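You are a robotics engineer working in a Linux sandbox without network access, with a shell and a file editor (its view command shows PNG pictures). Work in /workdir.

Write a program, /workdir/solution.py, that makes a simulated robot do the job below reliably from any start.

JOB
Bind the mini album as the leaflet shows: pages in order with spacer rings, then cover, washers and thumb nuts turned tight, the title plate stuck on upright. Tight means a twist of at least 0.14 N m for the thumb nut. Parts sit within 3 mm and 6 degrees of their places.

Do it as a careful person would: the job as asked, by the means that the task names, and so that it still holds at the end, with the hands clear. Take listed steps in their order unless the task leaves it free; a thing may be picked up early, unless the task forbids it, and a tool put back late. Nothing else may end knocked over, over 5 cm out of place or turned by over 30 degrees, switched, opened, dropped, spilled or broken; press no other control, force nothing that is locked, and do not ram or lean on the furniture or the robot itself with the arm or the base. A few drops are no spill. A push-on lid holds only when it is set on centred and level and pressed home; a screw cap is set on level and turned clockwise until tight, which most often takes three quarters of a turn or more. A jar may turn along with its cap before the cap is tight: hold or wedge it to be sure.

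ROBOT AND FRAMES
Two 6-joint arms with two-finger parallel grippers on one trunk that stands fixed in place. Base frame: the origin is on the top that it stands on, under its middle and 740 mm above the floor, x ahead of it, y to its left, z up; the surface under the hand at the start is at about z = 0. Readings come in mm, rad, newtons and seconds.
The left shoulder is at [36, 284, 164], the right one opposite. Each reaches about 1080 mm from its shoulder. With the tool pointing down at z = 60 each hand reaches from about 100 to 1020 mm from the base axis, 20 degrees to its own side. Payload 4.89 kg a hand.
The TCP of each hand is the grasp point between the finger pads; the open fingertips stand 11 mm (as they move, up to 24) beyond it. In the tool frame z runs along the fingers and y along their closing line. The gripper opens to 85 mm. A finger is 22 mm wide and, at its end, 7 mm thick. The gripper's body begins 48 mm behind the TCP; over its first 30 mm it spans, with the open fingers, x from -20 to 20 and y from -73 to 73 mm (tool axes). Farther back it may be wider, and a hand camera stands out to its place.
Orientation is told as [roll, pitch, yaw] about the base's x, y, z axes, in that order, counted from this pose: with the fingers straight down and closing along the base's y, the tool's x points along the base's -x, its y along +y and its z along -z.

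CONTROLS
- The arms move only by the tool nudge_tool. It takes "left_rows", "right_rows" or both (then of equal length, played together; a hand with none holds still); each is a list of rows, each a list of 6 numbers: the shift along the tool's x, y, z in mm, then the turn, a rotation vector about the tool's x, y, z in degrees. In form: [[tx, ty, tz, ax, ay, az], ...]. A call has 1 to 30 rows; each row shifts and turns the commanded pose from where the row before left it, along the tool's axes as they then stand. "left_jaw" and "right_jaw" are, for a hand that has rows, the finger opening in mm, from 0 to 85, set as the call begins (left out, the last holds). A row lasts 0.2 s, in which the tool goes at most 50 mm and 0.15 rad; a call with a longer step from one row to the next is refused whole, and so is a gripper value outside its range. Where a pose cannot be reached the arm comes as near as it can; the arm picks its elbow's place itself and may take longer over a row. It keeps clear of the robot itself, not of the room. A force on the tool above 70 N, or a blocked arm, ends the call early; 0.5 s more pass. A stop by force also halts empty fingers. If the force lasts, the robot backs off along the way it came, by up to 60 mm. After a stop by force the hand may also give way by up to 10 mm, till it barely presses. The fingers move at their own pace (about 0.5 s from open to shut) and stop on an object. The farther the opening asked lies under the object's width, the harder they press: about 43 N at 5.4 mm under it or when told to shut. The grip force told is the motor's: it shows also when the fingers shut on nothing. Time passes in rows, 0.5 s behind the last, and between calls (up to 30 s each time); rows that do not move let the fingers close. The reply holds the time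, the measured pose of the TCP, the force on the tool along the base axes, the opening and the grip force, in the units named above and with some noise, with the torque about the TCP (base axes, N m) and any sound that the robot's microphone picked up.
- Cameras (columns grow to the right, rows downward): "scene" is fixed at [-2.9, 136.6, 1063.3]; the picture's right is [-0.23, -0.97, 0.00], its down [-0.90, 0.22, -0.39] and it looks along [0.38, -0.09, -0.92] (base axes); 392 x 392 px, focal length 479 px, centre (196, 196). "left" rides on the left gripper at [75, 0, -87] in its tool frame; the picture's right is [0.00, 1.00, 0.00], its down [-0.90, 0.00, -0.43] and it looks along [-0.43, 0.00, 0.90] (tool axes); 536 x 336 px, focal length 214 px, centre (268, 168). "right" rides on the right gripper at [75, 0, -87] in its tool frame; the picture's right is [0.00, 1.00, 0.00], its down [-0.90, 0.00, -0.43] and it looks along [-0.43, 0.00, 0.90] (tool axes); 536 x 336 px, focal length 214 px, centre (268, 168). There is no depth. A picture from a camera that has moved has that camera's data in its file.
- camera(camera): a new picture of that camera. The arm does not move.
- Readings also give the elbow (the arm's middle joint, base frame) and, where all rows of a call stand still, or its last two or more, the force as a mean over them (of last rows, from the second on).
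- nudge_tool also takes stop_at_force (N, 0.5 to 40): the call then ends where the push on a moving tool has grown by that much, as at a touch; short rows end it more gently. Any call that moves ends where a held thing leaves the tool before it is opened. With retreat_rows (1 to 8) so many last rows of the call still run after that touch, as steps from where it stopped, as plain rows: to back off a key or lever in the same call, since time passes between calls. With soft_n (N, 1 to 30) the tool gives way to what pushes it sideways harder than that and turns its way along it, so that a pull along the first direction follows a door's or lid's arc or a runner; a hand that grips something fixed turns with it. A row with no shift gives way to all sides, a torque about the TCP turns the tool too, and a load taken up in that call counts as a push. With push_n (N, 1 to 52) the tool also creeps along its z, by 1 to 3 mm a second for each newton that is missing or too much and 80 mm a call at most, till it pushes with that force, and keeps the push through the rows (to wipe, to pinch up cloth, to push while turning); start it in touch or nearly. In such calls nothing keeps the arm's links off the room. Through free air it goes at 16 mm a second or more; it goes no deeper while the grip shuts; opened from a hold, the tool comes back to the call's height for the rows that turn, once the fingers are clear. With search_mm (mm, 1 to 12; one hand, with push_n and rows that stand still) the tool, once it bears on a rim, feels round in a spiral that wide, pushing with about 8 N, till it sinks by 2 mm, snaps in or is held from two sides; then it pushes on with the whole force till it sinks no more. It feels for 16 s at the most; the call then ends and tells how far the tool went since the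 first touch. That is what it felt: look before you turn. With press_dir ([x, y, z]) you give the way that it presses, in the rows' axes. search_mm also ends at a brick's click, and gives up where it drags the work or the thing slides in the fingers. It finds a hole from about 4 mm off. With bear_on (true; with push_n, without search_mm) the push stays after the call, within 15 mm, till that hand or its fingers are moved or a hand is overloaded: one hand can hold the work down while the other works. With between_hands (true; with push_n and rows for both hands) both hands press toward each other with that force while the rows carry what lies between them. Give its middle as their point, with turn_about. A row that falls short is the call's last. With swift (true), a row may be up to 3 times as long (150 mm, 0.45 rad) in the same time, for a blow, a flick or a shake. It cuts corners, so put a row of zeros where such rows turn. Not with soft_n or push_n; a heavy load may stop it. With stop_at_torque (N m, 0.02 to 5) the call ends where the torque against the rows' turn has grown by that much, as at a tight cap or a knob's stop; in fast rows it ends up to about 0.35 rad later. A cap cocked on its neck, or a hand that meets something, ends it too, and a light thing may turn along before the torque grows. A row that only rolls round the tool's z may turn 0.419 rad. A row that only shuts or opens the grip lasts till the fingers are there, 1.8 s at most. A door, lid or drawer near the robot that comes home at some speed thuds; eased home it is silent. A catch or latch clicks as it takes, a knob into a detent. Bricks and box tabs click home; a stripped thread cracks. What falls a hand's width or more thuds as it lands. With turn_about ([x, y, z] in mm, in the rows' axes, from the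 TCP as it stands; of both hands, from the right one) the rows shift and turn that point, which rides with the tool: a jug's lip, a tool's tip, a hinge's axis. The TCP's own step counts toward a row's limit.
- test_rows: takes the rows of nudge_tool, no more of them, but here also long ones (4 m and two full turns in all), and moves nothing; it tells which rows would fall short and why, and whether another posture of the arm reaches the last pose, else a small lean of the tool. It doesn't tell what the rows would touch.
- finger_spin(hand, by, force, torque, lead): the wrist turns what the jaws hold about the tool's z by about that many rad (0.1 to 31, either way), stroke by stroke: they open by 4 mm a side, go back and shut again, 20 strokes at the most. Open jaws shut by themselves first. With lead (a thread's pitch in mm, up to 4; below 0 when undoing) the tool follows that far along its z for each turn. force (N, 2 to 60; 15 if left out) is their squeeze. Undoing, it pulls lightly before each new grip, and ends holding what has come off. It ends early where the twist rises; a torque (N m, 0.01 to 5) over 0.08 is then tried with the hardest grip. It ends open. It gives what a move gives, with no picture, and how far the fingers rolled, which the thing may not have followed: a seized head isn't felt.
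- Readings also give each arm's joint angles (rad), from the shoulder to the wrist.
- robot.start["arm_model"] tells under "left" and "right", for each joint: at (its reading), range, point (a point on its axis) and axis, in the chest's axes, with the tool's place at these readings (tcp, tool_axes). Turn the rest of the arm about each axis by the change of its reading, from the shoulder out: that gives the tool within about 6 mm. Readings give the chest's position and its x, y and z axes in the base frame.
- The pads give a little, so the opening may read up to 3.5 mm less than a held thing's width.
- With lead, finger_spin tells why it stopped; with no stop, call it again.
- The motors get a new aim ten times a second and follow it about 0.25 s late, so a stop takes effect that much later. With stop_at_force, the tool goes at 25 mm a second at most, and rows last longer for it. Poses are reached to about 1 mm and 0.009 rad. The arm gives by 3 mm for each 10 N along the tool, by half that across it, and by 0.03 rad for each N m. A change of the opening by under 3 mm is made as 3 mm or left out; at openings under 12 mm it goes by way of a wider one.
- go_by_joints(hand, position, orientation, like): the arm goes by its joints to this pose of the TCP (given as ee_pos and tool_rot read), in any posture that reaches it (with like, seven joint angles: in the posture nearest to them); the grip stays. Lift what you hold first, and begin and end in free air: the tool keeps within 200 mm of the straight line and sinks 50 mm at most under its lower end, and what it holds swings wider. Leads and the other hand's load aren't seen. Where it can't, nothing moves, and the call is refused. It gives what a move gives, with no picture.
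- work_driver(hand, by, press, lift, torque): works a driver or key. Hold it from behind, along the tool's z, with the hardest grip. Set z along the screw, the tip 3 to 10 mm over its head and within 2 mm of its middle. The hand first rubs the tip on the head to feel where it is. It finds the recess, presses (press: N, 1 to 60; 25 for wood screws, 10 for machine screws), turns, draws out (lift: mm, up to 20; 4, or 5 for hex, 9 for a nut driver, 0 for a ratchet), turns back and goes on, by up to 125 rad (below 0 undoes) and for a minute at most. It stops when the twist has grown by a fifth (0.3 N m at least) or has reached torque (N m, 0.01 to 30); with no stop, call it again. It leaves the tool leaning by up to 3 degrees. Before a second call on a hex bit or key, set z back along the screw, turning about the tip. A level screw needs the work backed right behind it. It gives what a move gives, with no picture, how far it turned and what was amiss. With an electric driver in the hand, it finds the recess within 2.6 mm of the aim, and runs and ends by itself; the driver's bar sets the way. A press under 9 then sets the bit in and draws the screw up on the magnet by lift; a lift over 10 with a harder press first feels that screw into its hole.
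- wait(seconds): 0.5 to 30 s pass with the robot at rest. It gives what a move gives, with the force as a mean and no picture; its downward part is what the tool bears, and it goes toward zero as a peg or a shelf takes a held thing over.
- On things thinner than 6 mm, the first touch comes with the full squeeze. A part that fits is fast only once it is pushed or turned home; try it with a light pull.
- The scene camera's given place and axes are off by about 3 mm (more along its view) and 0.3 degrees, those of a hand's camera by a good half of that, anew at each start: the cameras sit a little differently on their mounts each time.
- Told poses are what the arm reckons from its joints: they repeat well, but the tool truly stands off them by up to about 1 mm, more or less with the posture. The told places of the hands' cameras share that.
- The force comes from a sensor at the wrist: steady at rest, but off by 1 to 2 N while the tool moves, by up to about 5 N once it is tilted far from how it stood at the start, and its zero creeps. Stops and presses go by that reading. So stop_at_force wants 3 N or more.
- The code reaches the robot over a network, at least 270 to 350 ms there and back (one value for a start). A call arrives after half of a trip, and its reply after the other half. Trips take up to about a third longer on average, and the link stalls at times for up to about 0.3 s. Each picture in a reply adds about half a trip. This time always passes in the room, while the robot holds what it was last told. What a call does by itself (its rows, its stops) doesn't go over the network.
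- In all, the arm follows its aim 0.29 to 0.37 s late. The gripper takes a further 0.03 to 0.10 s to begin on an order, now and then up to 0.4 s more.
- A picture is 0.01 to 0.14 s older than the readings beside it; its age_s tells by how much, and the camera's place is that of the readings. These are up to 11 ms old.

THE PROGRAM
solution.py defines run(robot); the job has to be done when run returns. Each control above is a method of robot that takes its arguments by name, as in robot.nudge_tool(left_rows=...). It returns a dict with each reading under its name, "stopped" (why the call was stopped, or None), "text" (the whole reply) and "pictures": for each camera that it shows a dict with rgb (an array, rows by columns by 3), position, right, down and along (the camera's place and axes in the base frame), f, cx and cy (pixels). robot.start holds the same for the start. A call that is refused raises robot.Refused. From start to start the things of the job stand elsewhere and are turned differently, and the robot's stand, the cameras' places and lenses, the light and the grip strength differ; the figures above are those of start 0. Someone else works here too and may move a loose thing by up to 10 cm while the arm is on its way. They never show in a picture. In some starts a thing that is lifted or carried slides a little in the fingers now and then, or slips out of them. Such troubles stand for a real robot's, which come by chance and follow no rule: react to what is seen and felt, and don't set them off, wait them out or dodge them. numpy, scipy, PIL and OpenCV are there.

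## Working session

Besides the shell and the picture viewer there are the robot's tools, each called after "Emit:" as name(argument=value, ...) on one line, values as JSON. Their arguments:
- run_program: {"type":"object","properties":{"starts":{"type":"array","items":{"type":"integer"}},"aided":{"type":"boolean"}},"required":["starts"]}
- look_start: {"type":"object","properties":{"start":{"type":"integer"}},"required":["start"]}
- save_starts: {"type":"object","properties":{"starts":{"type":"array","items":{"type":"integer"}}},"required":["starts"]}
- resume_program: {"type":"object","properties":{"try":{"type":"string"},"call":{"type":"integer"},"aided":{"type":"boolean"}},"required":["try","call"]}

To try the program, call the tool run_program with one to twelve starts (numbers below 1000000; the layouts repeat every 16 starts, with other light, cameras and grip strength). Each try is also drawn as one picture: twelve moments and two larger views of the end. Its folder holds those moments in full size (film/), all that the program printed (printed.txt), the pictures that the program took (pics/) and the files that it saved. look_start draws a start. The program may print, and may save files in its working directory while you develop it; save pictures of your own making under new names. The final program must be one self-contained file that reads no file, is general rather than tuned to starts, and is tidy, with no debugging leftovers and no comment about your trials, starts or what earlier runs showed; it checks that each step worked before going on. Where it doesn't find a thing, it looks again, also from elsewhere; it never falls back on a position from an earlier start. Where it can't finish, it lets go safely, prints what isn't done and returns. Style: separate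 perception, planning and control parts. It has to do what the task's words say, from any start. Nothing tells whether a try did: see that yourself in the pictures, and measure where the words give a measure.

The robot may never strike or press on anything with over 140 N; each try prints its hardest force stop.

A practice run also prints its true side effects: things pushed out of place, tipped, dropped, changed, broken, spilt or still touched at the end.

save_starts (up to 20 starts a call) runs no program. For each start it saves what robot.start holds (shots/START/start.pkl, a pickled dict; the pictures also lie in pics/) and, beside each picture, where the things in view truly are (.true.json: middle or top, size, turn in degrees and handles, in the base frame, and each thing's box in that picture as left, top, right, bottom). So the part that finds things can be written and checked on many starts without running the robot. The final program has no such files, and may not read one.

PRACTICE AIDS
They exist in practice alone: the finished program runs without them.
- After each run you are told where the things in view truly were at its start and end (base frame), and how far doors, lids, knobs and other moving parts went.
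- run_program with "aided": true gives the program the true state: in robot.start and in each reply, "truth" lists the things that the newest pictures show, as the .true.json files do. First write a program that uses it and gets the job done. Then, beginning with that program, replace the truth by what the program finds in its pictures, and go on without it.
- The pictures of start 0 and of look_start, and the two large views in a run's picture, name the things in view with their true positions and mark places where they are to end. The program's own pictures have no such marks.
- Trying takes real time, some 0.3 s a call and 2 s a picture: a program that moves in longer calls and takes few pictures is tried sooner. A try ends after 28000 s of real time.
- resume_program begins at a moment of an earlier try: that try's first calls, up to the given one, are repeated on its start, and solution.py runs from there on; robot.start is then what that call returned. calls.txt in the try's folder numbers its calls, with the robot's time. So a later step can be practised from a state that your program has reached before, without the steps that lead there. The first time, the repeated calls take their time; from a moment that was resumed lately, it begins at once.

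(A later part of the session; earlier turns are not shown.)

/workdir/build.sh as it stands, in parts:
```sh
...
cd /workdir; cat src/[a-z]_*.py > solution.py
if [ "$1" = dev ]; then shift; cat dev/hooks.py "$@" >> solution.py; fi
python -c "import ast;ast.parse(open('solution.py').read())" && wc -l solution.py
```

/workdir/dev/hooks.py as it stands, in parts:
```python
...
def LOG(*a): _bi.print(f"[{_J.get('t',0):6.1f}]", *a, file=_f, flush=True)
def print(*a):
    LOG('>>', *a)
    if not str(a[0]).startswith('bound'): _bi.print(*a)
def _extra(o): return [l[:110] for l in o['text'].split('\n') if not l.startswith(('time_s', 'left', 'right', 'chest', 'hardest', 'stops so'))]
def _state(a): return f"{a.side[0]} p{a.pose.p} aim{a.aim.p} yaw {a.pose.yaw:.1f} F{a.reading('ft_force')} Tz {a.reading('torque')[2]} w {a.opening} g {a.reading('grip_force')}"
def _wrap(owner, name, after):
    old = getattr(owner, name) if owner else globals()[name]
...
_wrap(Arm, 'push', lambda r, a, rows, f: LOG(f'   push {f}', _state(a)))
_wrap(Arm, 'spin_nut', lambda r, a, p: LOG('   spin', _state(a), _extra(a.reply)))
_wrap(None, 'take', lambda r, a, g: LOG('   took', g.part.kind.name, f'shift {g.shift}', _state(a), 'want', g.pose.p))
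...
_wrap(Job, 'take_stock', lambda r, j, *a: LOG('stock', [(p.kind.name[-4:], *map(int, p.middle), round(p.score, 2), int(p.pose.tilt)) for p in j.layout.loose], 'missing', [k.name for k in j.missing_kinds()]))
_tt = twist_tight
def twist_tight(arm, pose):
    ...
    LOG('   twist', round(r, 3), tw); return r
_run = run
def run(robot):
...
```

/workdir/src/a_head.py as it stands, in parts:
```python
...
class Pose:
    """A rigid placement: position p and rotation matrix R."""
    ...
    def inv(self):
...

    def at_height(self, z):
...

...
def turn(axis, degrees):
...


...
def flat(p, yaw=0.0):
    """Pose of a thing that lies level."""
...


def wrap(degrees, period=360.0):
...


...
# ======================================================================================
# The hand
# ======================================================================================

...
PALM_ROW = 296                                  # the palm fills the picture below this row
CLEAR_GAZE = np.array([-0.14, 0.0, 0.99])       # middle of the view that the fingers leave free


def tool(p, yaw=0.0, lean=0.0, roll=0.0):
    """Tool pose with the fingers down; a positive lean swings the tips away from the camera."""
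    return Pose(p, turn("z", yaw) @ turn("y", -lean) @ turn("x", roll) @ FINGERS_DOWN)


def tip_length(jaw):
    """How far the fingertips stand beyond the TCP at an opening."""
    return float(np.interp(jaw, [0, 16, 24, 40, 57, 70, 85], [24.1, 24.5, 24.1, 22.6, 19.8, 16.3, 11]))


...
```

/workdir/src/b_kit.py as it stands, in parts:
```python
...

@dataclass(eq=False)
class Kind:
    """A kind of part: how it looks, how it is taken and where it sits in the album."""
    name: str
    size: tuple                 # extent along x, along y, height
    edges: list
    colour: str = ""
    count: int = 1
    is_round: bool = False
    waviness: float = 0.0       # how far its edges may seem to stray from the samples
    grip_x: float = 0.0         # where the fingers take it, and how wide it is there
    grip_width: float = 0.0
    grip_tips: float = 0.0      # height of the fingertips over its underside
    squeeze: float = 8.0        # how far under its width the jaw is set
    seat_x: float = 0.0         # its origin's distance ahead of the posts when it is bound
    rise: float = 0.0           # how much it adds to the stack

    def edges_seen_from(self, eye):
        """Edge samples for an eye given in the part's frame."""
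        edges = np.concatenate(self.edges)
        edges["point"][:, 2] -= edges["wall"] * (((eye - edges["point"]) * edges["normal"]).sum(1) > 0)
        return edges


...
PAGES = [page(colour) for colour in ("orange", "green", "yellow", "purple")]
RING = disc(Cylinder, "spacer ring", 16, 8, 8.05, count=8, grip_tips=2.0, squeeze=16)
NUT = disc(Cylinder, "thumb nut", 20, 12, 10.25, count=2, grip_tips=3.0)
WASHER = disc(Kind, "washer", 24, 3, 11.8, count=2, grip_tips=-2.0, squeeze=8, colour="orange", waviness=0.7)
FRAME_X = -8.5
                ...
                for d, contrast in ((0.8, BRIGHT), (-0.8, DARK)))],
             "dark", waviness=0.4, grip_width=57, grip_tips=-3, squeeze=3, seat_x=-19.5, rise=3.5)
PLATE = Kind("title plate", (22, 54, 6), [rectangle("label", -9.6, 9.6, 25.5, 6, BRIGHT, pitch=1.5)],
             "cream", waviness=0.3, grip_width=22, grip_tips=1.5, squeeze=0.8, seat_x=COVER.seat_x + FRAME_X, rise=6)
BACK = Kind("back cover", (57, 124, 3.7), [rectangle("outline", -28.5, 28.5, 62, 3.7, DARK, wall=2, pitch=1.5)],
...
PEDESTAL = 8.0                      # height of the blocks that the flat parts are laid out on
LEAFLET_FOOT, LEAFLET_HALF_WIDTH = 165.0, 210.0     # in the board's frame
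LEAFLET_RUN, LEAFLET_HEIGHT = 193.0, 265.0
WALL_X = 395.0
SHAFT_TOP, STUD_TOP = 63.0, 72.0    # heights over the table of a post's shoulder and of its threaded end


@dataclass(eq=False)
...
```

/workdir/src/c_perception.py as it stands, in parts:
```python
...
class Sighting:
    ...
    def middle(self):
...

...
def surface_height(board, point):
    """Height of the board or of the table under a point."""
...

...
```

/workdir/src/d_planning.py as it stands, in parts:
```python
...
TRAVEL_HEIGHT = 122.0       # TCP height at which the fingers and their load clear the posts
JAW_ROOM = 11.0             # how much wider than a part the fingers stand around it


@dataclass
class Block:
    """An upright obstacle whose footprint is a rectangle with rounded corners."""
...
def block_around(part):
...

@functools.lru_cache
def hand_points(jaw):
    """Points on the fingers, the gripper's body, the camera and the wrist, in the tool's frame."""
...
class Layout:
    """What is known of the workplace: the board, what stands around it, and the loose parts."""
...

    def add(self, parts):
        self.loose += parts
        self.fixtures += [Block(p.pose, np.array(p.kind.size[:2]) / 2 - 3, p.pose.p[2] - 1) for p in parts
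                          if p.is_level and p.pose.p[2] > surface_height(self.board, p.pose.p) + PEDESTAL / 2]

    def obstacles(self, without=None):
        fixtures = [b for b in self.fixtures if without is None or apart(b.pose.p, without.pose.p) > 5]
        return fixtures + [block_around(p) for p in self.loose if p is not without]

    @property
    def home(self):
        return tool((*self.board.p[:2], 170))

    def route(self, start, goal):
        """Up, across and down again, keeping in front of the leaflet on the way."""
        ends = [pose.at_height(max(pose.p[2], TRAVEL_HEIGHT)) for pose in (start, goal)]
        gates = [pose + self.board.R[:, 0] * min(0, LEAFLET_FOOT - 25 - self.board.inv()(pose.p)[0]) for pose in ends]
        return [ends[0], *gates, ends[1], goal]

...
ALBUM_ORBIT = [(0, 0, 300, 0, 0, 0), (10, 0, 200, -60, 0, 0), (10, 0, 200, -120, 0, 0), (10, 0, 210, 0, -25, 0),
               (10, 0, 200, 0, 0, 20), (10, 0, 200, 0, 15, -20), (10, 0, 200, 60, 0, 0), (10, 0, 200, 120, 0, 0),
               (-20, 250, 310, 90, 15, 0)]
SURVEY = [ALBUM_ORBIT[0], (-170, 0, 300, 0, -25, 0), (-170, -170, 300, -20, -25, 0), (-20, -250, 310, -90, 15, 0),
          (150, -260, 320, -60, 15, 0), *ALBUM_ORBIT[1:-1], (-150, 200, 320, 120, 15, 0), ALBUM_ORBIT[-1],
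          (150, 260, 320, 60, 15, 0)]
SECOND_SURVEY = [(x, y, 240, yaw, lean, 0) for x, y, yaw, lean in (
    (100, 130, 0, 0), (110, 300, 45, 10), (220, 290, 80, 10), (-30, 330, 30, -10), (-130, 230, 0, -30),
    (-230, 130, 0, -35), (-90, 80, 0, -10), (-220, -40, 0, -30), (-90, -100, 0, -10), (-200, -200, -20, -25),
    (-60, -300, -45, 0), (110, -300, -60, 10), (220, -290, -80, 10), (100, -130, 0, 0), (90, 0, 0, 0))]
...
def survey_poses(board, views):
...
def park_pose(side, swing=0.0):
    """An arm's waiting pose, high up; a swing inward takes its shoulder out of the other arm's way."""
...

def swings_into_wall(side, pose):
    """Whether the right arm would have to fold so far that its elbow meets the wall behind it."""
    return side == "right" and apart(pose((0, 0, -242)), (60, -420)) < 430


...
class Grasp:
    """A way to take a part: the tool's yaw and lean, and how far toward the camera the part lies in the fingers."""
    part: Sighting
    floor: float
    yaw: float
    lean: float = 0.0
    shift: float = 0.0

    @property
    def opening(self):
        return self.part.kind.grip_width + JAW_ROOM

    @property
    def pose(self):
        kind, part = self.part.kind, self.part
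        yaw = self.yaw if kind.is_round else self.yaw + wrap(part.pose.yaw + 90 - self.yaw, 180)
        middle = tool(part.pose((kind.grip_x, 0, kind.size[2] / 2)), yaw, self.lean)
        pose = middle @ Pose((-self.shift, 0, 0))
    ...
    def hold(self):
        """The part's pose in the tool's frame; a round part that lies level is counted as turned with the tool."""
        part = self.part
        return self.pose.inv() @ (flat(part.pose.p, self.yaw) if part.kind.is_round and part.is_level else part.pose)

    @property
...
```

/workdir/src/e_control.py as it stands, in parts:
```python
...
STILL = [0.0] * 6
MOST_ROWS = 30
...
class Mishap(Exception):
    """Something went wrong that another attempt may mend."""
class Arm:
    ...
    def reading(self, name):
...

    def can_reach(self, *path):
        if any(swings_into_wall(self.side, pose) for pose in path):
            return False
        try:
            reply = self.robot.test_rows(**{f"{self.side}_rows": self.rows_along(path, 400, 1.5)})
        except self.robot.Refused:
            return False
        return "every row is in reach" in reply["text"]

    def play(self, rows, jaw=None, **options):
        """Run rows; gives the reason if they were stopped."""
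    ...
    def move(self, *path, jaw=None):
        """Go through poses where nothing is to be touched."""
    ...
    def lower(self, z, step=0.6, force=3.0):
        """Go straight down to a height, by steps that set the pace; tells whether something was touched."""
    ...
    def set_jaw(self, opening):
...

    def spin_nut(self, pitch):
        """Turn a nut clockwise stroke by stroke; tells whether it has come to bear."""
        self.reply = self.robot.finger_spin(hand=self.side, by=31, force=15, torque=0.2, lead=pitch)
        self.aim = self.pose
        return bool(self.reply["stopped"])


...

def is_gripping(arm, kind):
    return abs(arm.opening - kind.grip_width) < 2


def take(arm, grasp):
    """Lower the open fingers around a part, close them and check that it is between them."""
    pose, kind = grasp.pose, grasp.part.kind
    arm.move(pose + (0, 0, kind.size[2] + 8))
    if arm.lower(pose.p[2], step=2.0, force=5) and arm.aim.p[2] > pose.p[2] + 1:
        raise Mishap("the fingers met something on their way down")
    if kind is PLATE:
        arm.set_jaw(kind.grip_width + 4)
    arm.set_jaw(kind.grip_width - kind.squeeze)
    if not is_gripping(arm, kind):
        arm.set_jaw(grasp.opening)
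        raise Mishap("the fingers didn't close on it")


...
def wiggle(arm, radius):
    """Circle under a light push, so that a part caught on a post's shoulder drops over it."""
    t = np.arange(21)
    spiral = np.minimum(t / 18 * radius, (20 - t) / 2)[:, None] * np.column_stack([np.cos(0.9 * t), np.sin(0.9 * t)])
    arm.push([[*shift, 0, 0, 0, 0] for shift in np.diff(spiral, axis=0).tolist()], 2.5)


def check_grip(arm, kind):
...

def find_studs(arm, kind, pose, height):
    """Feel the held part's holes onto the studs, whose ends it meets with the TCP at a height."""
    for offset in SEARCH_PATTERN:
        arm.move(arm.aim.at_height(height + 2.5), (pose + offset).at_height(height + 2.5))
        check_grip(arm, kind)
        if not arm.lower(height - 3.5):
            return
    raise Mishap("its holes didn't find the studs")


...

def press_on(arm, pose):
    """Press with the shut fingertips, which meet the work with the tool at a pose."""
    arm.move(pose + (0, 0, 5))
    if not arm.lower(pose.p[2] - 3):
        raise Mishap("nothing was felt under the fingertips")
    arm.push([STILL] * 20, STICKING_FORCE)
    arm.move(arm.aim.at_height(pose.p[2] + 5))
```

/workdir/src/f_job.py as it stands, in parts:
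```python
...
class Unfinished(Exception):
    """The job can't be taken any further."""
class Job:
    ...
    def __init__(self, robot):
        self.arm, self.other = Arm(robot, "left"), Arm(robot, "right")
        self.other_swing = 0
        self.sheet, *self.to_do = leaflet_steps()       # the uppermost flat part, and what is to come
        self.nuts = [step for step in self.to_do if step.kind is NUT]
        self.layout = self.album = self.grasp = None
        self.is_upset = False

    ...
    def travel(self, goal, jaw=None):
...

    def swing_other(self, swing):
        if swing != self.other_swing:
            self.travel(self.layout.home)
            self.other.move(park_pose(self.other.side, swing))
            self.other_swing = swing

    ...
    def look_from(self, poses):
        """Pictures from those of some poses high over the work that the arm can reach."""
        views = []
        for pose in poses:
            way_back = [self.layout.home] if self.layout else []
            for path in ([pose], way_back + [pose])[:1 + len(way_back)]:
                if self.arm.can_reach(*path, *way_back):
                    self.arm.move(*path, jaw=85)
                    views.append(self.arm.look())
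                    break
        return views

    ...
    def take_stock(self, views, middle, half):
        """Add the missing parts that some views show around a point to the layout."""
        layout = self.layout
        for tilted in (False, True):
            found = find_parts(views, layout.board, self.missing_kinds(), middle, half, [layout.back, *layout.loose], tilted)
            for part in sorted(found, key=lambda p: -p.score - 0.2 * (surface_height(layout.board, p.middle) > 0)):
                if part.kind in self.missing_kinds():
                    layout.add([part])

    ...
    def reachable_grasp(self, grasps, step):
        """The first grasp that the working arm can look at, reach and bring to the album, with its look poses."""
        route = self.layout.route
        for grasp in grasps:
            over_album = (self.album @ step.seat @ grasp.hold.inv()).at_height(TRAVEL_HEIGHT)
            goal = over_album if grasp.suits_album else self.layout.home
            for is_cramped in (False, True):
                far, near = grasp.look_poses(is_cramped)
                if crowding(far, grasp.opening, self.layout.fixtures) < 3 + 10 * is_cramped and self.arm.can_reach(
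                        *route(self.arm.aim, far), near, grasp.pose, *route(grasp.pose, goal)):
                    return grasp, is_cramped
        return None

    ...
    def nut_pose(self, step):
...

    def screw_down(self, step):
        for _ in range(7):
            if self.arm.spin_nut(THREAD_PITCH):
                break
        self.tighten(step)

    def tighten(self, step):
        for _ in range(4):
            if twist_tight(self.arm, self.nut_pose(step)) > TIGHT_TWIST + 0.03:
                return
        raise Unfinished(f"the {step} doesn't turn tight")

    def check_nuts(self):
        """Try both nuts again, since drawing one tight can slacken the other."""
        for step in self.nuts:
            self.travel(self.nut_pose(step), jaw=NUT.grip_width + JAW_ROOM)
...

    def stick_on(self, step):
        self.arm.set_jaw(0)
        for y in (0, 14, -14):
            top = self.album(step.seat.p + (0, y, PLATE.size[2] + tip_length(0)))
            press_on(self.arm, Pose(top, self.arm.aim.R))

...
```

```bash
cd /workdir && for r in 022_start3 023_start3 024_start9 025_start4 026_start1 027_start7; do echo "== $r"; head -c 2200 runs/$r/printed.txt; done; cat dev/exp2.py | head -50
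```

```text
== 022_start3
start [-89] [-0.01, -0.01]
[-0.01, 0.0] 44.8
15:[-76]:[-0.03/-0.03] 29:[-61]:[-0.05/-0.04] 45:[-46]:[-0.04/-0.03] 59:[-31]:[-0.03/-0.04]
50:[-41]:[0.03/0.02] 40:[-51]:[0.04/0.03] 30:[-60]:[0.04/0.03] 20:[-70]:[0.07/0.07] 10:[-79]:[0.04/0.04] 0:[-88]:[0.05/0.04] -10:[-98]:[0.07/0.08] -20:[-107]:[0.09/0.1] -30:[-115]:[0.1/0.08] -40:[-122]:[0.12/0.08] -50:[-123]:[0.08/0.06] -60:[-123]:[0.02/0.04] -69:[-124]:[0.15/0.1] -80:[-125]:[0.08/0.09] -90:[-126]:[0.0/-0.01] -100:[-126]:[0.08/0.09] -110:[-127]:[0.07/0.09] -120:[-127]:[0.02/-0.03] -130:[-128]:[0.09/0.12] -140:[-129]:[0.09/0.09]
er_width: 70.7
right_grip_force: 0.1
right_joint angles: [-0.002, 0.075, 0.0, 0.789, 0.86, 1.569, 0.0]
right_elbow: [92.0, -412.9, 588.0]
left joints allow a turn about the tool's z of: [1.047, -4.887]
chest position: [-0.0, 0.1, 164.0]
chest axes: [[1.0, 0.0, 0.0], [0.0, 1.0, 0.0], [0.0, 0.0, 1.0]]
[-0.01, -0.01]
== 023_start3
start -89 0.0
-0.02 45.0
loosened 74.71392566833019 -16
T 0.04 t0 -0.03 turned 0 stop True after -0.06 nut -16
T 0.06 t0 -0.01 turned 1 stop True after -0.06 nut -17
T 0.08 t0 -0.03 turned 1 stop True after -0.11 nut -18
T 0.1 t0 -0.04 turned 2 stop True after -0.07 nut -19
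T 0.12 t0 -0.04 turned 4 stop True after -0.04 nut -23
T 0.14 t0 -0.02 turned 14 stop True after -0.11 nut -37
T 0.16 t0 -0.05 turned 2 stop True after -0.06 nut -39
T 0.18 t0 -0.04 turned 10 stop True after -0.14 nut -48
T 0.2 t0 -0.04 turned 4 stop True after 0.0 nut -51
T 0.22 t0 -0.03 turned 12 stop True after -0.1 nut -62
T 0.24 t0 -0.04 turned 4 stop True after -0.06 nut -65
T 0.26 t0 -0.04 turned 4 stop True after -0.07 nut -68
stopped in row 4 (left hand): the torque grew by the amount asked; the commanded pose is now the measured one
-0.02
== 024_start9
start -102 0.01
0.02 21.3
loosened 74.88501086742686 -27
T 0.04 t0 0.02 turned 45 stop False after -0.02 nut -72
T 0.06 t0 0.0 turned 18 stop True after -0.01 nut -90
T 0.08 t0 0.01 turned 26 stop True after -0.02 nut -115
T 0.1 t0 0.0 turned 4 stop True after -0.01 nut -119
T 0.12 t0 0.02 turned 32 stop True after -0.07 nut -138
T 0.14 t0 -0.01 turned 2 stop True after -0.07 nut -139
T 0.16 t0 0.01 turned 12 stop True after -0.06 nut -149
T 0.18 t0 0.0 turned 6 stop True after -0.02 nut -151
T 0.2 t0 0.01 turned 10 stop True after -0.01 nut -160
T 0.22 t0 0.03 turned 45 stop False after 0.17 nut -168
T 0.24 t0 0.01 turned 45 stop False after 0.1 nut -171
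T 0.26 t0 0.08 turned 45 stop False after 0.15 nut -173
None
0.03
== 025_start4
start [393.3  26.   96.9] [-0.1, -1.1, 0.1] 15.5 [([391.0, 26.0, 74.0], 92.0, 0), ([390.0, 26.0, 41.0], 120.0, 0), ([390.0, 27.0, 30.0], 24.0, 0)]
wiggle 1.5 [393.7  26.2  88.1] [0.0, -0.1, 1.0] 15.5 [([391.0, 27.0, 65.0], 92.0, 0), ([391.0, 26.0, 41.0], 120.0, 1), ([390.0, 27.0, 30.0], 24.0, 1)]
wiggle 2.2 [393.1  26.1  81.8] [-0.1, 1.0, 1.0] 15.5 [([391.0, 26.0, 59.0], 92.0, 0), ([391.0, 26.0, 41.0], 120.0, 0), ([390.0, 27.0, 30.0], 24.0, 0)]
wiggle 2.2 [393.1  25.6  75.5] [-0.8, -0.2, 0.0] 15.5 [([391.0, 26.0, 53.0], 92.0, 0), ([390.0, 26.0, 41.0], 120.0, 0), ([390.0, 26.0, 30.0], 24.0, 0)]
== 026_start1
start [371.6  84.9  88. ] [-0.2, 0.1, 1.4] 56.8 [([372.0, 86.0, 73.0], -90.0, 1), ([370.0, 85.0, 50.0], -90.0, 0), ([371.0, 84.0, 39.0], -90.0, 0)]
wiggle 1.5 [371.5  85.4  83.5] [-0.1, -0.3, 0.5] 56.8 [([372.0, 86.0, 69.0], -90.0, 1), ([371.0, 86.0, 50.0], -90.0, 0), ([371.0, 85.0, 39.0], -90.0, 0)]
wiggle 2.2 [371.4  85.1  77.8] [-0.5, -0.8, 0.8] 56.8 [([372.0, 86.0, 63.0], -90.0, 1), ([371.0, 85.0, 50.0], -90.0, 0), ([371.0, 85.0, 39.0], -90.0, 0)]
wiggle 2.2 [371.   84.9  72.1] [-0.4, -1.4, 2.3] 56.8 [([371.0, 86.0, 57.0], -90.0, 1), ([371.0, 86.0, 50.0], -90.0, 1), ([371.0, 85.0, 39.0], -90.0, 0)]
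hard [371.   85.   72.1] [-0.4, -0.3, 3.4] 56.8 [([371.0, 86.0, 57.0], -90.0, 1), ([371.0, 86.0, 50.0], -90.0, 1), ([371.0, 85.0, 39.0], -90.0, 0)]
42.5 []
hard [371.   85.   72.1] [-0.4, -0.1, 3.5] 56.8 [([371.0, 86.0, 57.0], -90.0, 1), ([371.0, 86.0, 50.0], -90.0, 1), ([371.0, 85.0, 39.0], -90.0, 0)]
[]
== 027_start7
start [391.5 -57.4  96.8] [-0.2, 0.1, 1.4] 15.5 [([390.0, -58.0, 75.0], 119.0, 0), ([389.0, -57.0, 30.0], 92.0, 0), ([389.0, -57.0, 19.0], 122.0, 0)]
wiggle 1.5 [391.2 -57.5  89.5] [0.0, 0.9, 3.2] 15.5 [([390.0, -58.0, 67.0], 119.0, 0), ([390.0, -57.0, 30.0], 92.0, 0), ([390.0, -57.0, 19.0], 122.0, 0)]
wiggle 2.2 [391.4 -57.5  85.8] [0.0, 0.8, 0.6] 15.5 [([390.0, -58.0, 64.0], 119.0, 0), ([390.0, -57.0, 30.0], 92.0, 0), ([390.0, -57.0, 19.0], 122.0, 0)]
wiggle 2.2 [391.5 -57.6  78.2] [-0.2, 0.7, 1.1] 15.5 [([390.0, -58.0, 56.0], 119.0, 0), ([390.0, -57.0, 30.0], 92.0, 0), ([390.0, -57.0, 19.0], 122.0, 0)]
def tip(w): return float(np.interp(w,[0,16,24,40,57,70,85],[24.1,24.5,24.1,22.6,19.8,16.3,11]))
HEX=[(0,0)]+[(r*np.cos(a),r*np.sin(a)) for r,n,o in((1,6,0),(1.75,6,30),(2,6,0)) for a in np.radians(o+360/n*np.arange(n))]
def down(a,z,step,f=3):
    o=a.go([a.p[0],a.p[1],z],step=step,stop_at_force=f)
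    if o['stopped']: a.p[2]=o[a.side+'_ee_pos'][2]
    return bool(o['stopped'])
def pick(a,xy,yaw,w,ztip,pre=14):
    R=rdeg(0,0,yaw)
    a.go([a.p[0],a.p[1],125]);a.go([*xy,125],R,jaw=min(85,w+pre))
    a.go([*xy,ztip+tip(w)+22],still=1);a.shot(f'pre{N[0]}')
    a.go([*xy,ztip+tip(w)]);a.go(a.p);a.go(a.p,jaw=max(0,w-8),still=3);rep('grip',a,a.last);a.shot(f'grip{N[0]}')
    g=meas(a)[0]
    a.go([*xy,125]);return g
N=[0]
def thread(a,xy,drop,zseat):
    # drop: TCP z minus part bottom z
    N[0]+=1
    a.go([*xy,72+drop+16],still=1);o=a.shot(f'hover{N[0]}')
    xy=np.array(xy,float)
    for level,sp in((72,1.3),(63,0.55)):
        for k,d in enumerate(HEX):
            a.go([a.p[0],a.p[1],level+drop+2]);a.go([*(xy+np.array(d)*sp),level+drop+2])
            if not down(a,level+drop-3.5,0.6): break
            rep(f'  blocked {level} {k}',a,a.last)
        else: LOG('FAILED');return
        rep(f'  passed {level} {k}',a,a.last);xy=xy+np.array(d)*sp
        if zseat>=63: return
    s=down(a,zseat+drop+3,3,5);s2=down(a,zseat+drop-2,0.7,3);rep(f'  seat {s} {s2} want {zseat+drop:.1f}',a,a.last)
def release(a,w,name):
    a.go(a.p,jaw=w+8,still=2);a.go([a.p[0],a.p[1],125]);o=a.shot(f'after{N[0]}');LOG('   now',name,[ (t['centre'],t['yaw'],t['tilt']) for t in o['truth'] if name in t['name'] and abs(t['centre'][0]-380)<30 and abs(t['centre'][1]-85)<60])

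def trial(L,R,xy,drop,mode):
    L.go([*xy,72+drop+3],R);L.go([*xy,72+drop+2],R)
    if down(L,72+drop-3.5,0.6): rep('TIP',L,L.last);L.go([L.p[0],L.p[1],72+drop+3],R);return
    L.go([L.p[0],L.p[1],63+drop+2],R)
    if not down(L,63+drop-3.5,0.6): rep('direct',L,L.last)
    else:
        rep('step',L,L.last)
        if mode=='search':
            o=L.r.nudge_tool(left_rows=[[0]*6]*2,push_n=4,search_mm=2);rep('  search',L,o);sync(L)
        else:
            for k in range(2):
                t=np.arange(31);rad=np.minimum(t/30*(1.0+0.5*k),(30-t)/2);P=np.c_[rad*np.cos(t*0.8),rad*np.sin(t*0.8)]
                rows=[[*map(float,d),0,0,0,0] for d in np.diff(P,axis=0)]
                o=L.r.nudge_tool(left_rows=rows,push_n=2.5);rep('  wiggle',L,o);sync(L)
                if L.p[2]<63+drop-3:break
    L.go([L.p[0],L.p[1],72+drop+3],step=10)
def run(robot):
    L=Arm(robot,'left');Rr=Arm(robot,'right')
    posts=[np.array([389.6,127.2]),np.array([389.6,43.6])];mid=(posts[0]+posts[1])/2
```

```bash
cd /workdir && for f in runs/01[69]*/log.txt; do grep -B3 "shifted" $f | grep -E "inhand|took" | cut -c1-260 | sed "s|^|${f:5:10} |"; done
```

```text
016_start0 [ 462.6]    took yellow page shift 0 r p[465.4 340.   45.1] aim[465.34 339.48  45.45] yaw 90.1 F[-0.5, 0.7, -0.4] Tz 0.01 w 24.1 g 41.7 want [465.3  339.41  45.45]
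016_start0 [ 465.6]    inhand #61 yellow page [ 0.59 -1.44  0.  ] -0.16 {'photo': 0.21, 'hole': 0.25, 'outline': 0.27} 0.71 [372.85  84.71  98.89] []
016_start2 [ 781.2]    inhand #110 spacer ring [-2.8  -0.01 -0.  ] -0.00 {'rim': 0.94, 'hole': 1.0} 0.64 [341.75 126.05  98.17] [('ring', [342.0, 126.0, 100.0], 122.0, 1)]
016_start2 [1353.0]    took washer shift 0 l p[408.4 -27.6  37.1] aim[408.47 -27.6   37.1 ] yaw -74.9 F[-0.3, 0.2, 0.1] Tz 0.01 w 25.2 g 31.1 want [408.42 -27.6   37.1 ]
016_start2 [1356.8]    inhand #170 washer [2.25 0.04 0.  ] -0.00 {'rim': 0.52, 'hole': 0.42} 0.75 [338.32 127.98  99.99] [('sher', [341.0, 128.0, 101.0], -16.0, 35)]
016_start2 [1416.0]    took washer shift 0 l p[408.1 -27.6  37.1] aim[408.03 -27.53  37.14] yaw -75.0 F[-0.3, 0.3, 0.3] Tz 0.01 w 24.8 g 31.7 want [408.01 -27.53  37.14]
016_start2 [1419.8]    inhand #179 washer [ 1.93  0.22 -0.  ] 0.00 {'rim': 0.68, 'hole': 0.42} 0.77 [338.55 128.69  99.91] [('sher', [341.0, 129.0, 101.0], -16.0, 34)]
019_start9 [ 618.4]    took purple page shift 0 l p[ 209.9 -219.1   43.9] aim[ 210.09 -220.45   44.58] yaw -89.8 F[0.2, 0.4, -0.2] Tz 0.03 w 24.0 g 20.4 want [ 210.14 -220.84   44.58]
019_start9 [ 621.3]    inhand #91 purple page [-2.   -0.25  0.  ] -0.30 {'photo': 1.0, 'hole': 0.67, 'outline': 1.0} 0.70 [319.65  34.21  98.56] [('page', [318.0, 35.0, 99.0], -90.0, 0)]
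```

```bash
cd /workdir && grep -h -E " spin " runs/019*/log.txt | sed -E "s/aim\[[^]]*\] //; s/ +/ /g" | cut -c1-300 | head -30; python dev/stat.py 019 | tail -30
```

```text
[1200.4] spin l p[389.9 126.9 92.4] yaw -170.1 F[0.6, -0.7, 0.5] Tz 0.04 w 30.7 g 0.1 ['fingers rolled: 18.675', 'strokes: 7']
[1200.4] spin l p[389. 125.9 89.2] yaw -169.9 F[0.5, -1.2, 0.2] Tz 0.01 w 30.1 g 0.1 ['fingers rolled: 18.85', 'strokes: 7']
[1200.4] spin l p[390.3 125.3 89. ] yaw -108.2 F[0.4, -1.0, 0.4] Tz 0.01 w 31.2 g 0.0 ['fingers rolled: 1.449', 'strokes: 3', 'stopped: the twist at the wrist rose to the torque asked for']
[1401.2] spin l p[390.1 41.8 90. ] yaw 178.5 F[1.1, -1.0, 0.0] Tz -0.01 w 31.2 g 0.0 ['fingers rolled: 18.85', 'strokes: 7']
[1401.2] spin l p[390.2 42.6 88.5] yaw 178.1 F[0.9, -0.9, -0.1] Tz 0.03 w 31.2 g 0.0 ['fingers rolled: 15.708', 'strokes: 6']
[1401.2] spin l p[389.9 43.7 88.3] yaw -18.1 F[0.9, -0.9, 0.2] Tz 0.01 w 31.2 g 0.1 ['fingers rolled: 3.979', 'strokes: 4', 'stopped: the twist at the wrist rose to the torque asked for']
[ 945.2] spin l p[340.3 77.4 92.4] yaw 178.9 F[-0.1, -0.5, 1.5] Tz 0.01 w 31.3 g 0.0 ['fingers rolled: 18.85', 'strokes: 7']
[ 945.2] spin l p[339.9 77.4 93.4] yaw 178.8 F[0.1, -0.3, 0.8] Tz -0.01 w 31.3 g 0.1 ['fingers rolled: 18.85', 'strokes: 7']
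[ 945.2] spin l p[340.4 76.4 93.1] yaw -117.1 F[-0.4, -0.3, 1.0] Tz -0.02 w 31.3 g 0.0 ['fingers rolled: 1.449', 'strokes: 3', 'stopped: the twist at the wrist rose to the torque asked for']
[1141.6] spin l p[339.9 -6.7 91. ] yaw 168.6 F[-0.2, -0.2, 0.9] Tz -0.01 w 31.3 g 0.0 ['fingers rolled: 19.024', 'strokes: 7']
[1141.6] spin l p[339.6 -7.1 91. ] yaw 168.3 F[0.3, 0.1, 0.7] Tz -0.02 w 31.3 g 0.1 ['fingers rolled: 18.85', 'strokes: 7']
[1141.6] spin l p[339.7 -6.9 90.9] yaw -116.0 F[-0.4, -0.1, 0.8] Tz -0.01 w 31.3 g 0.0 ['fingers rolled: 1.449', 'strokes: 3', 'stopped: the twist at the wrist rose to the torque asked for']
[1119.0] spin l p[339.8 127.7 91.3] yaw -179.7 F[0.9, 0.8, -0.2] Tz -0.01 w 31.7 g 0.1 ['fingers rolled: 18.85', 'strokes: 7']
[1119.0] spin l p[340.2 128.1 91.2] yaw 180.0 F[-0.4, 0.3, -0.6] Tz -0.02 w 31.2 g 0.0 ['fingers rolled: 15.708', 'strokes: 6']
[1119.0] spin l p[340. 127.3 90.9] yaw -39.5 F[0.8, 1.3, -0.9] Tz 0.01 w 31.2 g 0.1 ['fingers rolled: 4.869', 'strokes: 4', 'stopped: the twist at the wrist rose to the torque asked for']
[1344.4] spin l p[339.2 43.6 90.3] yaw 168.5 F[-0.6, 0.7, -0.7] Tz 0.0 w 31.2 g 0.1 ['fingers rolled: 19.024', 'strokes: 7']
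[1344.4] spin l p[338.7 43.4 90.8] yaw 168.1 F[0.5, 1.1, -0.2] Tz -0.03 w 31.2 g 0.0 ['fingers rolled: 18.85', 'strokes: 7']
[1344.4] spin l p[339.3 43.4 90.8] yaw -121.3 F[-0.7, 0.4, -0.9] Tz -0.02 w 31.2 g 0.0 ['fingers rolled: 1.414', 'strokes: 3', 'stopped: the twist at the wrist rose to the torque asked for']
[1039.5] spin l p[390. 26.5 91. ] yaw 170.5 F[-0.1, 0.4, 0.2] Tz 0.02 w 31.2 g 0.0 ['fingers rolled: 19.024', 'strokes: 7']
[1039.5] spin l p[390.4 26.9 88.9] yaw 171.1 F[-0.5, 0.0, 0.3] Tz 0.02 w 31.2 g 0.0 ['fingers rolled: 15.708', 'strokes: 6']
[1039.5] spin l p[389.5 27.2 88.2] yaw -26.1 F[-0.2, 1.0, 0.7] Tz 0.01 w 30.4 g 0.0 ['fingers rolled: 3.91', 'strokes: 4', 'stopped: the twist at the wrist rose to the torque asked for']
[1248.3] spin l p[390.2 -57.8 91.8] yaw 169.3 F[-0.6, 0.7, 0.3] Tz 0.01 w 31.2 g 0.1 ['fingers rolled: 19.024', 'strokes: 7']
[1248.3] spin l p[389.8 -57.6 90.3] yaw 169.1 F[-0.3, 0.2, -0.4] Tz 0.02 w 31.2 g 0.1 ['fingers rolled: 15.708', 'strokes: 6']
[1248.3] spin l p[390.2 -58. 89.5] yaw -32.7 F[-0.1, 0.2, 1.3] Tz 0.0 w 31.2 g 0.1 ['fingers rolled: 3.997', 'strokes: 4', 'stopped: the twist at the wrist rose to the torque asked for']
[1353.1] spin l p[338.5 127.6 90.4] yaw -179.2 F[0.0, -0.5, -0.4] Tz -0.03 w 31.3 g 0.0 ['fingers rolled: 18.85', 'strokes: 7']
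[1353.1] spin l p[339.6 127.5 87.7] yaw -178.7 F[-0.3, -1.0, -0.5] Tz -0.02 w 31.3 g 0.0 ['fingers rolled: 15.708', 'strokes: 6']
[1353.1] spin l p[338.6 127.3 86.8] yaw -30.4 F[0.2, -0.6, -0.4] Tz -0.02 w 30.9 g 0.1 ['fingers rolled: 3.944', 'strokes: 4', 'stopped: the twist at the wrist rose to the torque asked for']
[1151.1] spin l p[340.3 76.9 89.2] yaw -179.7 F[1.1, 0.1, -0.9] Tz 0.03 w 31.3 g 0.0 ['fingers rolled: 18.85', 'strokes: 7']
[1151.1] spin l p[340.2 76.5 86.6] yaw -179.5 F[0.8, -0.1, -0.5] Tz 0.03 w 31.3 g 0.1 ['fingers rolled: 15.708', 'strokes: 6']
[1151.1] spin l p[341.2 76. 86.4] yaw -10.8 F[1.0, 0.9, -0.5] Tz 0.02 w 31.3 g 0.1 ['fingers rolled: 3.159', 'strokes: 4', 'stopped: the twist at the wrist rose to the torque asked for']
ring 67 hops [61  0  2  2  0  0  0  0  0  0  0  0  0  2] wiggles [28 32  4  2  0  0  1]
   est-true [ 0.46 -0.17 -0.63] [0.6  0.42 0.66] took-want [ 0.1 -0.  -0.1] [0.38 0.32 0.29] look-true [ 0.17 -0.17 -0.3 ] [0.44 0.37 0.37] dev [-0.32 -0.05 -0.  ] [0.45 0.15 0.  ]
   devx ~ took x,z, look x,z [ 0.71  0.53  0.28  0.18 -0.29] 0.2981094462600867 54
   start3  735.7 l 2 d [-0.16  0.06 -0.36] dev [-0.56 -0.06] e [ 0.62 -0.11 -0.49] [np.float64(-1.6), np.float64(-2.0), np.float64(-0.7)]
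   start4  599.5 l 13 d [ 0.8  -0.18 -0.1 ] dev [ 0.78 -0.02] e [ 0.52 -0.38  0.24] [np.float64(-2.3), np.float64(-1.1), np.float64(-1.8), np.float64(-1.9)]
   start4  729.2 l 3 d [-0.2   0.22  0.62] dev [ 0.14 -0.  ] e [-0.41 -0.46  1.36] [np.float64(-1.3), np.float64(-0.5), np.float64(-0.4), np.float64(0.6)]
   start7  423.2 l 3 d [ 0.18  0.06 -0.03] dev [0.27 0.  ] e [ 0.8   0.39 -0.21] [np.float64(-2.5), np.float64(-1.4), np.float64(-1.9), np.float64(-0.4)]
   start7  586.4 l 13 d [-0.52  0.17  0.19] dev [-0.48 -0.02] e [ 0.72  0.14 -0.1 ] [np.float64(-2.2), np.float64(-1.5), np.float64(-1.3), np.float64(-2.6)]
   start9  340.9 l 2 d [ 0.66 -0.39  0.04] dev [ 0.01 -0.03] e [ 1.23 -0.81 -0.12] [np.float64(-2.2), np.float64(-1.7), np.float64(-0.5)]
page 35 hops [28  0  0  5  2] wiggles [11 18  3  0  0  1  2]
   est-true [ 0.96 -0.    0.15] [0.48 0.35 0.77] took-want [-0.04  0.03  0.08] [0.34 0.39 0.48] look-true [ 1.03 -0.16  0.41] [0.37 0.35 0.61] dev [-0.07 -0.07  0.  ] [0.47 0.22 0.  ]
cover 11 hops [6 0 0 0 1 2 0 0 0 0 0 0 0 2] wiggles [4 4 2 1]
   est-true [-0.39 -0.71 -0.47] [0.35 0.26 0.65] took-want [ 0.06 -0.07  0.02] [0.45 0.27 0.36] look-true [-0.58 -0.2  -0.36] [0.35 0.26 0.43] dev [-0.34 -0.06  0.  ] [0.36 0.22 0.  ]
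washer 14 hops [10  0  1  1  1  1] wiggles [5 7 2]
   est-true [ 0.07 -0.01  0.17] [0.59 0.33 0.53] took-want [ 0.22 -0.16  0.1 ] [0.3  0.21 0.34] look-true [ 0.12 -0.22 -0.09] [0.37 0.26 0.26] dev [ 0.14 -0.05  0.  ] [0.31 0.16 0.  ]
nut 12 hops [10  0  0  0  0  0  0  0  0  0  0  0  0  2] wiggles [12]
   est-true [-0.05 -0.11  0.04] [1.52 0.38 1.22] took-want [0.08 0.02 0.03] [0.21 0.24 0.4 ] look-true [-0.03  0.07 -0.33] [0.87 0.63 0.49] dev [0.24 0.02 0.  ] [0.43 0.16 0.  ]
plate 4 hops [4] wiggles [4]
   est-true [-0.03 -0.03  0.01] [0.27 0.3  0.57] took-want [ 0.5   0.05 -0.53] [0.31 0.26 0.19] look-true [ 0.12 -0.32  0.3 ] [0.24 0.23 0.6 ] dev [-0.18  0.01  0.  ] [0.33 0.02 0.  ]
```

```bash
cd /workdir && python - <<'E'
import re
def sub(path, old, new):
    s=open(path).read(); assert s.count(old)==1,(path,old[:60],s.count(old)); open(path,'w').write(s.replace(old,new))
def between(path, a, b, new):
    s=open(path).read(); i=s.index(a); j=s.index(b,i); open(path,'w').write(s[:i]+new+s[j:])
K,P,C,J='src/b_kit.py','src/d_planning.py','src/e_control.py','src/f_job.py'
# squeezes
sub(K,'    squeeze: float = 8.0        # how far under its width the jaw is set\n','    squeezes: tuple = (20,)     # how far under its width the jaw is set, stage by stage till it holds firmly\n')
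sub(K,'grip_tips=2.0, squeeze=16)','grip_tips=2.0)')
sub(K,'grip_tips=-2.0, squeeze=8, ','grip_tips=-2.0, ')
sub(K,'squeeze=3, seat_x','squeezes=(4, 7, 10), seat_x')
sub(K,'squeeze=0.8, seat_x','squeezes=(0.8,), seat_x')
sub(K,'WALL_X = 395.0\n','WALL_X, WALL_Y = 375.0, -645.0      # the pinboard on the back wall, and the side wall\n')
sub(K,"SHAFT_TOP, STUD_TOP = 63.0, 72.0    # heights over the table of a post's shoulder and of its threaded end\n",
"SHAFT_TOP, STUD_TOP = 63.0, 72.0    # heights over the table of a post's shoulder and of its threaded end\nTHREAD_START = 67.2                 # height at which a nut that is set on comes to rest in the thread\n")
# arm links
sub('src/a_head.py','''def tool(p, yaw''','''ARM_BASE = np.array([60.0, 420.0, 164.0])       # of the left arm; the right one is its mirror image
UPPER_ARM, FOREARM, HAND_LENGTH = 425.0, 392.0, 242.0


def tool(p, yaw''')
sub('src/a_head.py','''0.99])       # middle of the view that the fingers leave free


ARM_BASE''','''0.99])       # middle of the view that the fingers leave free
ARM_BASE''')
sub('src/a_head.py','''def tip_length(jaw):''','''def arm_joints(side, pose):
    """Middles of both halves of an arm's elbow and of its three wrist joints for a tool pose."""
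    mirror = np.array([1, 1 if side == "left" else -1, 1])
    hand = pose((0, 0, -HAND_LENGTH)) * mirror - ARM_BASE
    heading = math.atan2(hand[1], hand[0]) + math.asin(min(1.0, 134 / math.hypot(*hand[:2])))
    outward, aside, up = turn("z", math.degrees(heading)).T
    link = np.cross(pose.R[:, 2] * mirror, aside)
    knuckle = hand - 100 * link / np.linalg.norm(link)
    wrist = knuckle + 127 * aside
    span = math.hypot(wrist @ outward, wrist @ up)
    bend = math.acos(np.clip((UPPER_ARM ** 2 + span ** 2 - FOREARM ** 2) / (2 * UPPER_ARM * span), -1, 1))
    rise = math.atan2(wrist @ up, wrist @ outward) + bend
    elbow = UPPER_ARM * (math.cos(rise) * outward + math.sin(rise) * up)
    return (np.array([elbow - 138 * aside, elbow, wrist, knuckle, hand]) + ARM_BASE) * mirror


def tip_length(jaw):''')
sub('src/a_head.py','# The hand\n','# The arm and the hand\n')
between(P,'def swings_into_wall','@dataclass(eq=False)\nclass Grasp','')
sub(P,'JAW_ROOM = 11.0             # how much wider than a part the fingers stand around it\n','JAW_ROOM = 11.0             # how much wider than a part the fingers stand around it\nJOINT_ROOM = 88.0           # how far the middles of the arm\'s joints keep from the walls and the leaflet\n')
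between(P,'    def add(self, parts):','    @property\n    def home','''    def add(self, part):
        self.loose.append(part)
        if part.is_level and part.pose.p[2] > surface_height(self.board, part.pose.p) + PEDESTAL / 2:
            self.fixtures += blocks_under(part)

    def obstacles(self, without=None):
        return self.fixtures + [block_around(p) for p in self.loose if p is not without]

    def has_room_for_arm(self, side, pose):
        x, y, z = self.board.inv()(arm_joints(side, pose)).T
        slope = math.atan2(LEAFLET_HEIGHT, LEAFLET_RUN)
        off_leaflet = np.hypot(np.maximum(z * math.cos(slope) - (x - LEAFLET_FOOT) * math.sin(slope), 0),
                               np.maximum(abs(y) - LEAFLET_HALF_WIDTH, 0))
        return min(WALL_X - x.max(), y.min() - WALL_Y, off_leaflet.min()) > JOINT_ROOM

''')
sub(P,'''@functools.lru_cache
def hand_points''','''def blocks_under(part):
    """The blocks that a flat part is laid out on: two bars under a long one, else one under its middle."""
    half, top = np.array(part.kind.size[:2]) / 2, part.pose.p[2]
    if half[1] > 50:
        return [Block(part.pose @ Pose((0, y, 0)), (half[0] - 7, 6), top) for y in (-30, 30)]
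    return [Block(part.pose, half - 4, top)]


@functools.lru_cache
def hand_points''')
sub(P,'''    shift: float = 0.0

''','''    shift: float = 0.0
    miss: tuple = (0, 0, 0)     # how far off its planned pose the tool stood when the fingers closed

''')
sub(P,'''        return self.pose.inv() @ (flat(part.pose.p, self.yaw) if part.kind.is_round and part.is_level else part.pose)
''','''        lying = flat(part.pose.p, self.yaw) if part.kind.is_round and part.is_level else part.pose
        return (self.pose @ Pose(self.miss)).inv() @ lying
''')
# control
sub(C,'''        if any(swings_into_wall(self.side, pose) for pose in path):
            return False
''','')
between(C,'    def spin_nut(self, pitch):','def is_gripping','''    def weigh(self):
        """The downward force on the tool at rest."""
        self.play([STILL] * 4)
        return -self.reading("ft_force")[2]

    def spin(self, pitch, home):
        """Turn a nut clockwise stroke by stroke, then the open hand back to a pose; tells whether the twist rose."""
        self.reply = self.robot.finger_spin(hand=self.side, by=31, force=15, torque=0.2, lead=pitch)
        stop, self.aim = self.reply["stopped"], self.pose
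        self.move(tool(home.p, (wrap(self.aim.yaw + 90) - 90) / 2), home)
        return bool(stop)


# ======================================================================================
# Control: handling the parts
# ======================================================================================

FIRM_GRIP = 16.0
WIGGLE_RADII = (1.2, 1.6, 2.2, 2.8, 1.6, 3.4, 2.2, 1.2)
THREAD_PITCH = 0.8
BEARING_TWIST, FINAL_TWIST = 0.16, 0.25     # N m
STICKING_FORCE = 20.0


''')
sub(C,'''    arm.set_jaw(kind.grip_width - kind.squeeze)
    if not is_gripping(arm, kind):
        arm.set_jaw(grasp.opening)
        raise Mishap("the fingers didn't close on it")
''','''    for squeeze in kind.squeezes:
        arm.set_jaw(kind.grip_width - squeeze)
        if arm.reading("grip_force") > FIRM_GRIP:
            break
    if not is_gripping(arm, kind):
        arm.set_jaw(grasp.opening)
        raise Mishap("the fingers didn't close on it")
    grasp.miss = pose.inv()(arm.pose.p) * (1, 0, 1)
''')
sub(C,'''so that a part caught on a post's shoulder drops over it''','''so that a part caught on a post's end or shoulder drops over it''')
between(C,'def find_studs','def press_on','''def slide_on(arm, kind, ledges, seat):
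    """Lower the held part over the posts, past ledges that it may catch on, to its seat; all are TCP heights."""
    weight = arm.weigh()
    for count, radius in enumerate(WIGGLE_RADII):
        any(arm.lower(z + 2.5, step=2.5, force=5) or arm.lower(z - 3.5) for z in (*ledges, seat))
        check_grip(arm, kind)
        if arm.aim.p[2] - seat < min(3, (ledges[-1] - seat) / 2 + count):
            return
        wiggle(arm, radius)
    caught = arm.aim
    arm.move(caught + (0, 0, 4))
    if arm.weigh() - weight < 0.8:
        raise Mishap("it doesn't slide down the posts")
    arm.lower(caught.p[2])      # the album hangs on it, so it has taken hold


def twist(arm, pose, torque):
    """Grip a nut hard and give it one slow stroke; tells whether the twist rose to a torque."""
    arm.move(pose @ Pose(R=turn("z", -30)), jaw=NUT.grip_width + JAW_ROOM)
    arm.set_jaw(0)
    stop = arm.play([[0, 0, 0, 0, 0, 2.0]] * MOST_ROWS, stop_at_torque=torque) if is_gripping(arm, NUT) else None
    arm.aim = arm.pose
    arm.set_jaw(NUT.grip_width + JAW_ROOM)
    return "torque grew" in (stop or "")


def tighten(arm, pose):
    """Turn a nut till it bears, and on to the final twist or as far as the pads hold; tells whether it bore."""
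    if not any(twist(arm, pose, BEARING_TWIST) for _ in range(3)):
        return False
    twist(arm, pose, FINAL_TWIST)
    return True


''')
# job
sub(J,'''    def swing_other(self''','''    def can_reach(self, *path):
        has_room = not self.layout or all(self.layout.has_room_for_arm(self.arm.side, pose) for pose in path)
        return has_room and self.arm.can_reach(*path)

    def swing_other(self''')
s=open(J).read(); s=s.replace('if self.arm.can_reach(','if self.can_reach(').replace('and self.arm.can_reach(\n','and self.can_reach(\n'); open(J,'w').write(s)
sub(J,'layout.add([part])','layout.add(part)')
between(J,'''        else:
            find_studs''','        self.grasp = None\n        if kind is NUT','''        else:
            arm.move(seated.at_height(STUD_TOP + rise + 2.5))
            ledges = [STUD_TOP + rise, SHAFT_TOP + rise]
            if kind is NUT:
                slide_on(arm, kind, ledges[:1], THREAD_START + rise)
            else:       # under a washer the fingertips reach the cover first, and it drops the rest of the way
                slide_on(arm, kind, ledges, seated.p[2] - kind.grip_tips * (kind is WASHER))
        check_grip(arm, kind)
''')
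between(J,'    def screw_down','    def stick_on','''    def screw_down(self, step):
        pose = self.nut_pose(step)
        for _ in range(7):
            if self.arm.spin(THREAD_PITCH, pose + (0, 0, 2.5)) and tighten(self.arm, pose):
                return
        raise Unfinished(f"the {step} doesn't turn tight")

    def check_nuts(self):
        """Try both nuts again, since drawing one tight can slacken the other."""
        for step in self.nuts:
            self.travel(self.nut_pose(step), jaw=NUT.grip_width + JAW_ROOM)
            if not tighten(self.arm, self.nut_pose(step)):
                self.screw_down(step)

''')
H='dev/hooks.py'
sub(H,"_wrap(Arm, 'spin_nut', lambda r, a, p: LOG('   spin', _state(a), _extra(a.reply)))","_wrap(Arm, 'spin', lambda r, a, p, h: LOG('   spin', r))\n_wrap(Arm, 'weigh', lambda r, a: LOG('   weigh', r))")
between(H,'_tt = twist_tight','_run = run',"_wrap(None, 'twist', lambda r, a, p, t: LOG('   twist', t, r, f'turned {30 - a.aim.yaw:.0f}'))\n")
E
grep -n "can_reach" src/*.py; ./build.sh dev
cat > dev/t6.py <<'E'
import glob
exec(''.join(open(f).read() for f in sorted(glob.glob('src/[a-e]_*.py'))))
for B in [(305,-15),(355,-15),(305,85),(355,85)]:
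    L=Layout(flat((*B,0)))
    for side in('left','right'):
        print(B,side,[[i for i,p in enumerate(survey_poses(L.board,S)) if not L.has_room_for_arm(side,p)] for S in(SURVEY,SECOND_SURVEY,ALBUM_ORBIT)],L.has_room_for_arm(side,L.home),L.has_room_for_arm(side,park_pose(side)),L.has_room_for_arm(side,park_pose(side,45)))
L=Layout(flat((305,35,0)))
print(arm_joints('right',tool((243,-132,40)))-(305,35,0))
for y in range(-380,381,40):
    print(y,''.join('.#'[not L.has_room_for_arm('left',tool((305+x,35+y,26)))] for x in range(-200,301,20)),''.join('.#'[not L.has_room_for_arm('right',tool((305+x,35+y,26)))] for x in range(-200,301,20)))
E
python dev/t6.py
```

```text
src/e_control.py:52:    def can_reach(self, *path):
src/f_job.py:40:    def can_reach(self, *path):
src/f_job.py:42:        return has_room and self.arm.can_reach(*path)
src/f_job.py:69:                if self.can_reach(*path, *way_back):
src/f_job.py:173:                if crowding(far, grasp.opening, self.layout.fixtures) < 3 + 10 * is_cramped and self.can_reach(
src/f_job.py:216:            if self.can_reach(*self.layout.route(self.arm.aim, above), pose):
1583 solution.py
(305, -15) left [[], [], []] True True True
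(305, -15) right [[], [], []] True True True
(355, -15) left [[], [], []] True True True
(355, -15) right [[], [], []] True True True
(305, 85) left [[], [], []] True True True
(305, 85) right [[3], [], []] True True True
(355, 85) left [[], [], []] True True True
(355, 85) right [[], [], []] True True True
[[-348.9461858  -358.95332959  587.83868106]
 [-270.8923126  -472.75839485  587.83868106]
 [ -72.63525094 -328.29442469  282.        ]
 [-144.46743859 -223.56077768  282.        ]
 [ -62.         -167.          282.        ]]
-380 .....................##### .........................#
-340 ......................#### .........................#
-300 ......................#### #........................#
-260 ......................#### ###.....................##
-220 .......................### ##.....................###
-180 .......................### .......................###
-140 .......................### .......................###
-100 .......................### .......................###
-60 .......................### .......................###
-20 .......................### .......................###
20 .......................### .......................###
60 .......................### .......................###
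100 .......................### .......................###
140 .......................### .......................###
180 .......................### ......................####
220 .......................### ......................####
260 ........................## ......................####
300 .........................# .....................#####
340 .........................# .....................#####
380 .........................# .....................#####
```

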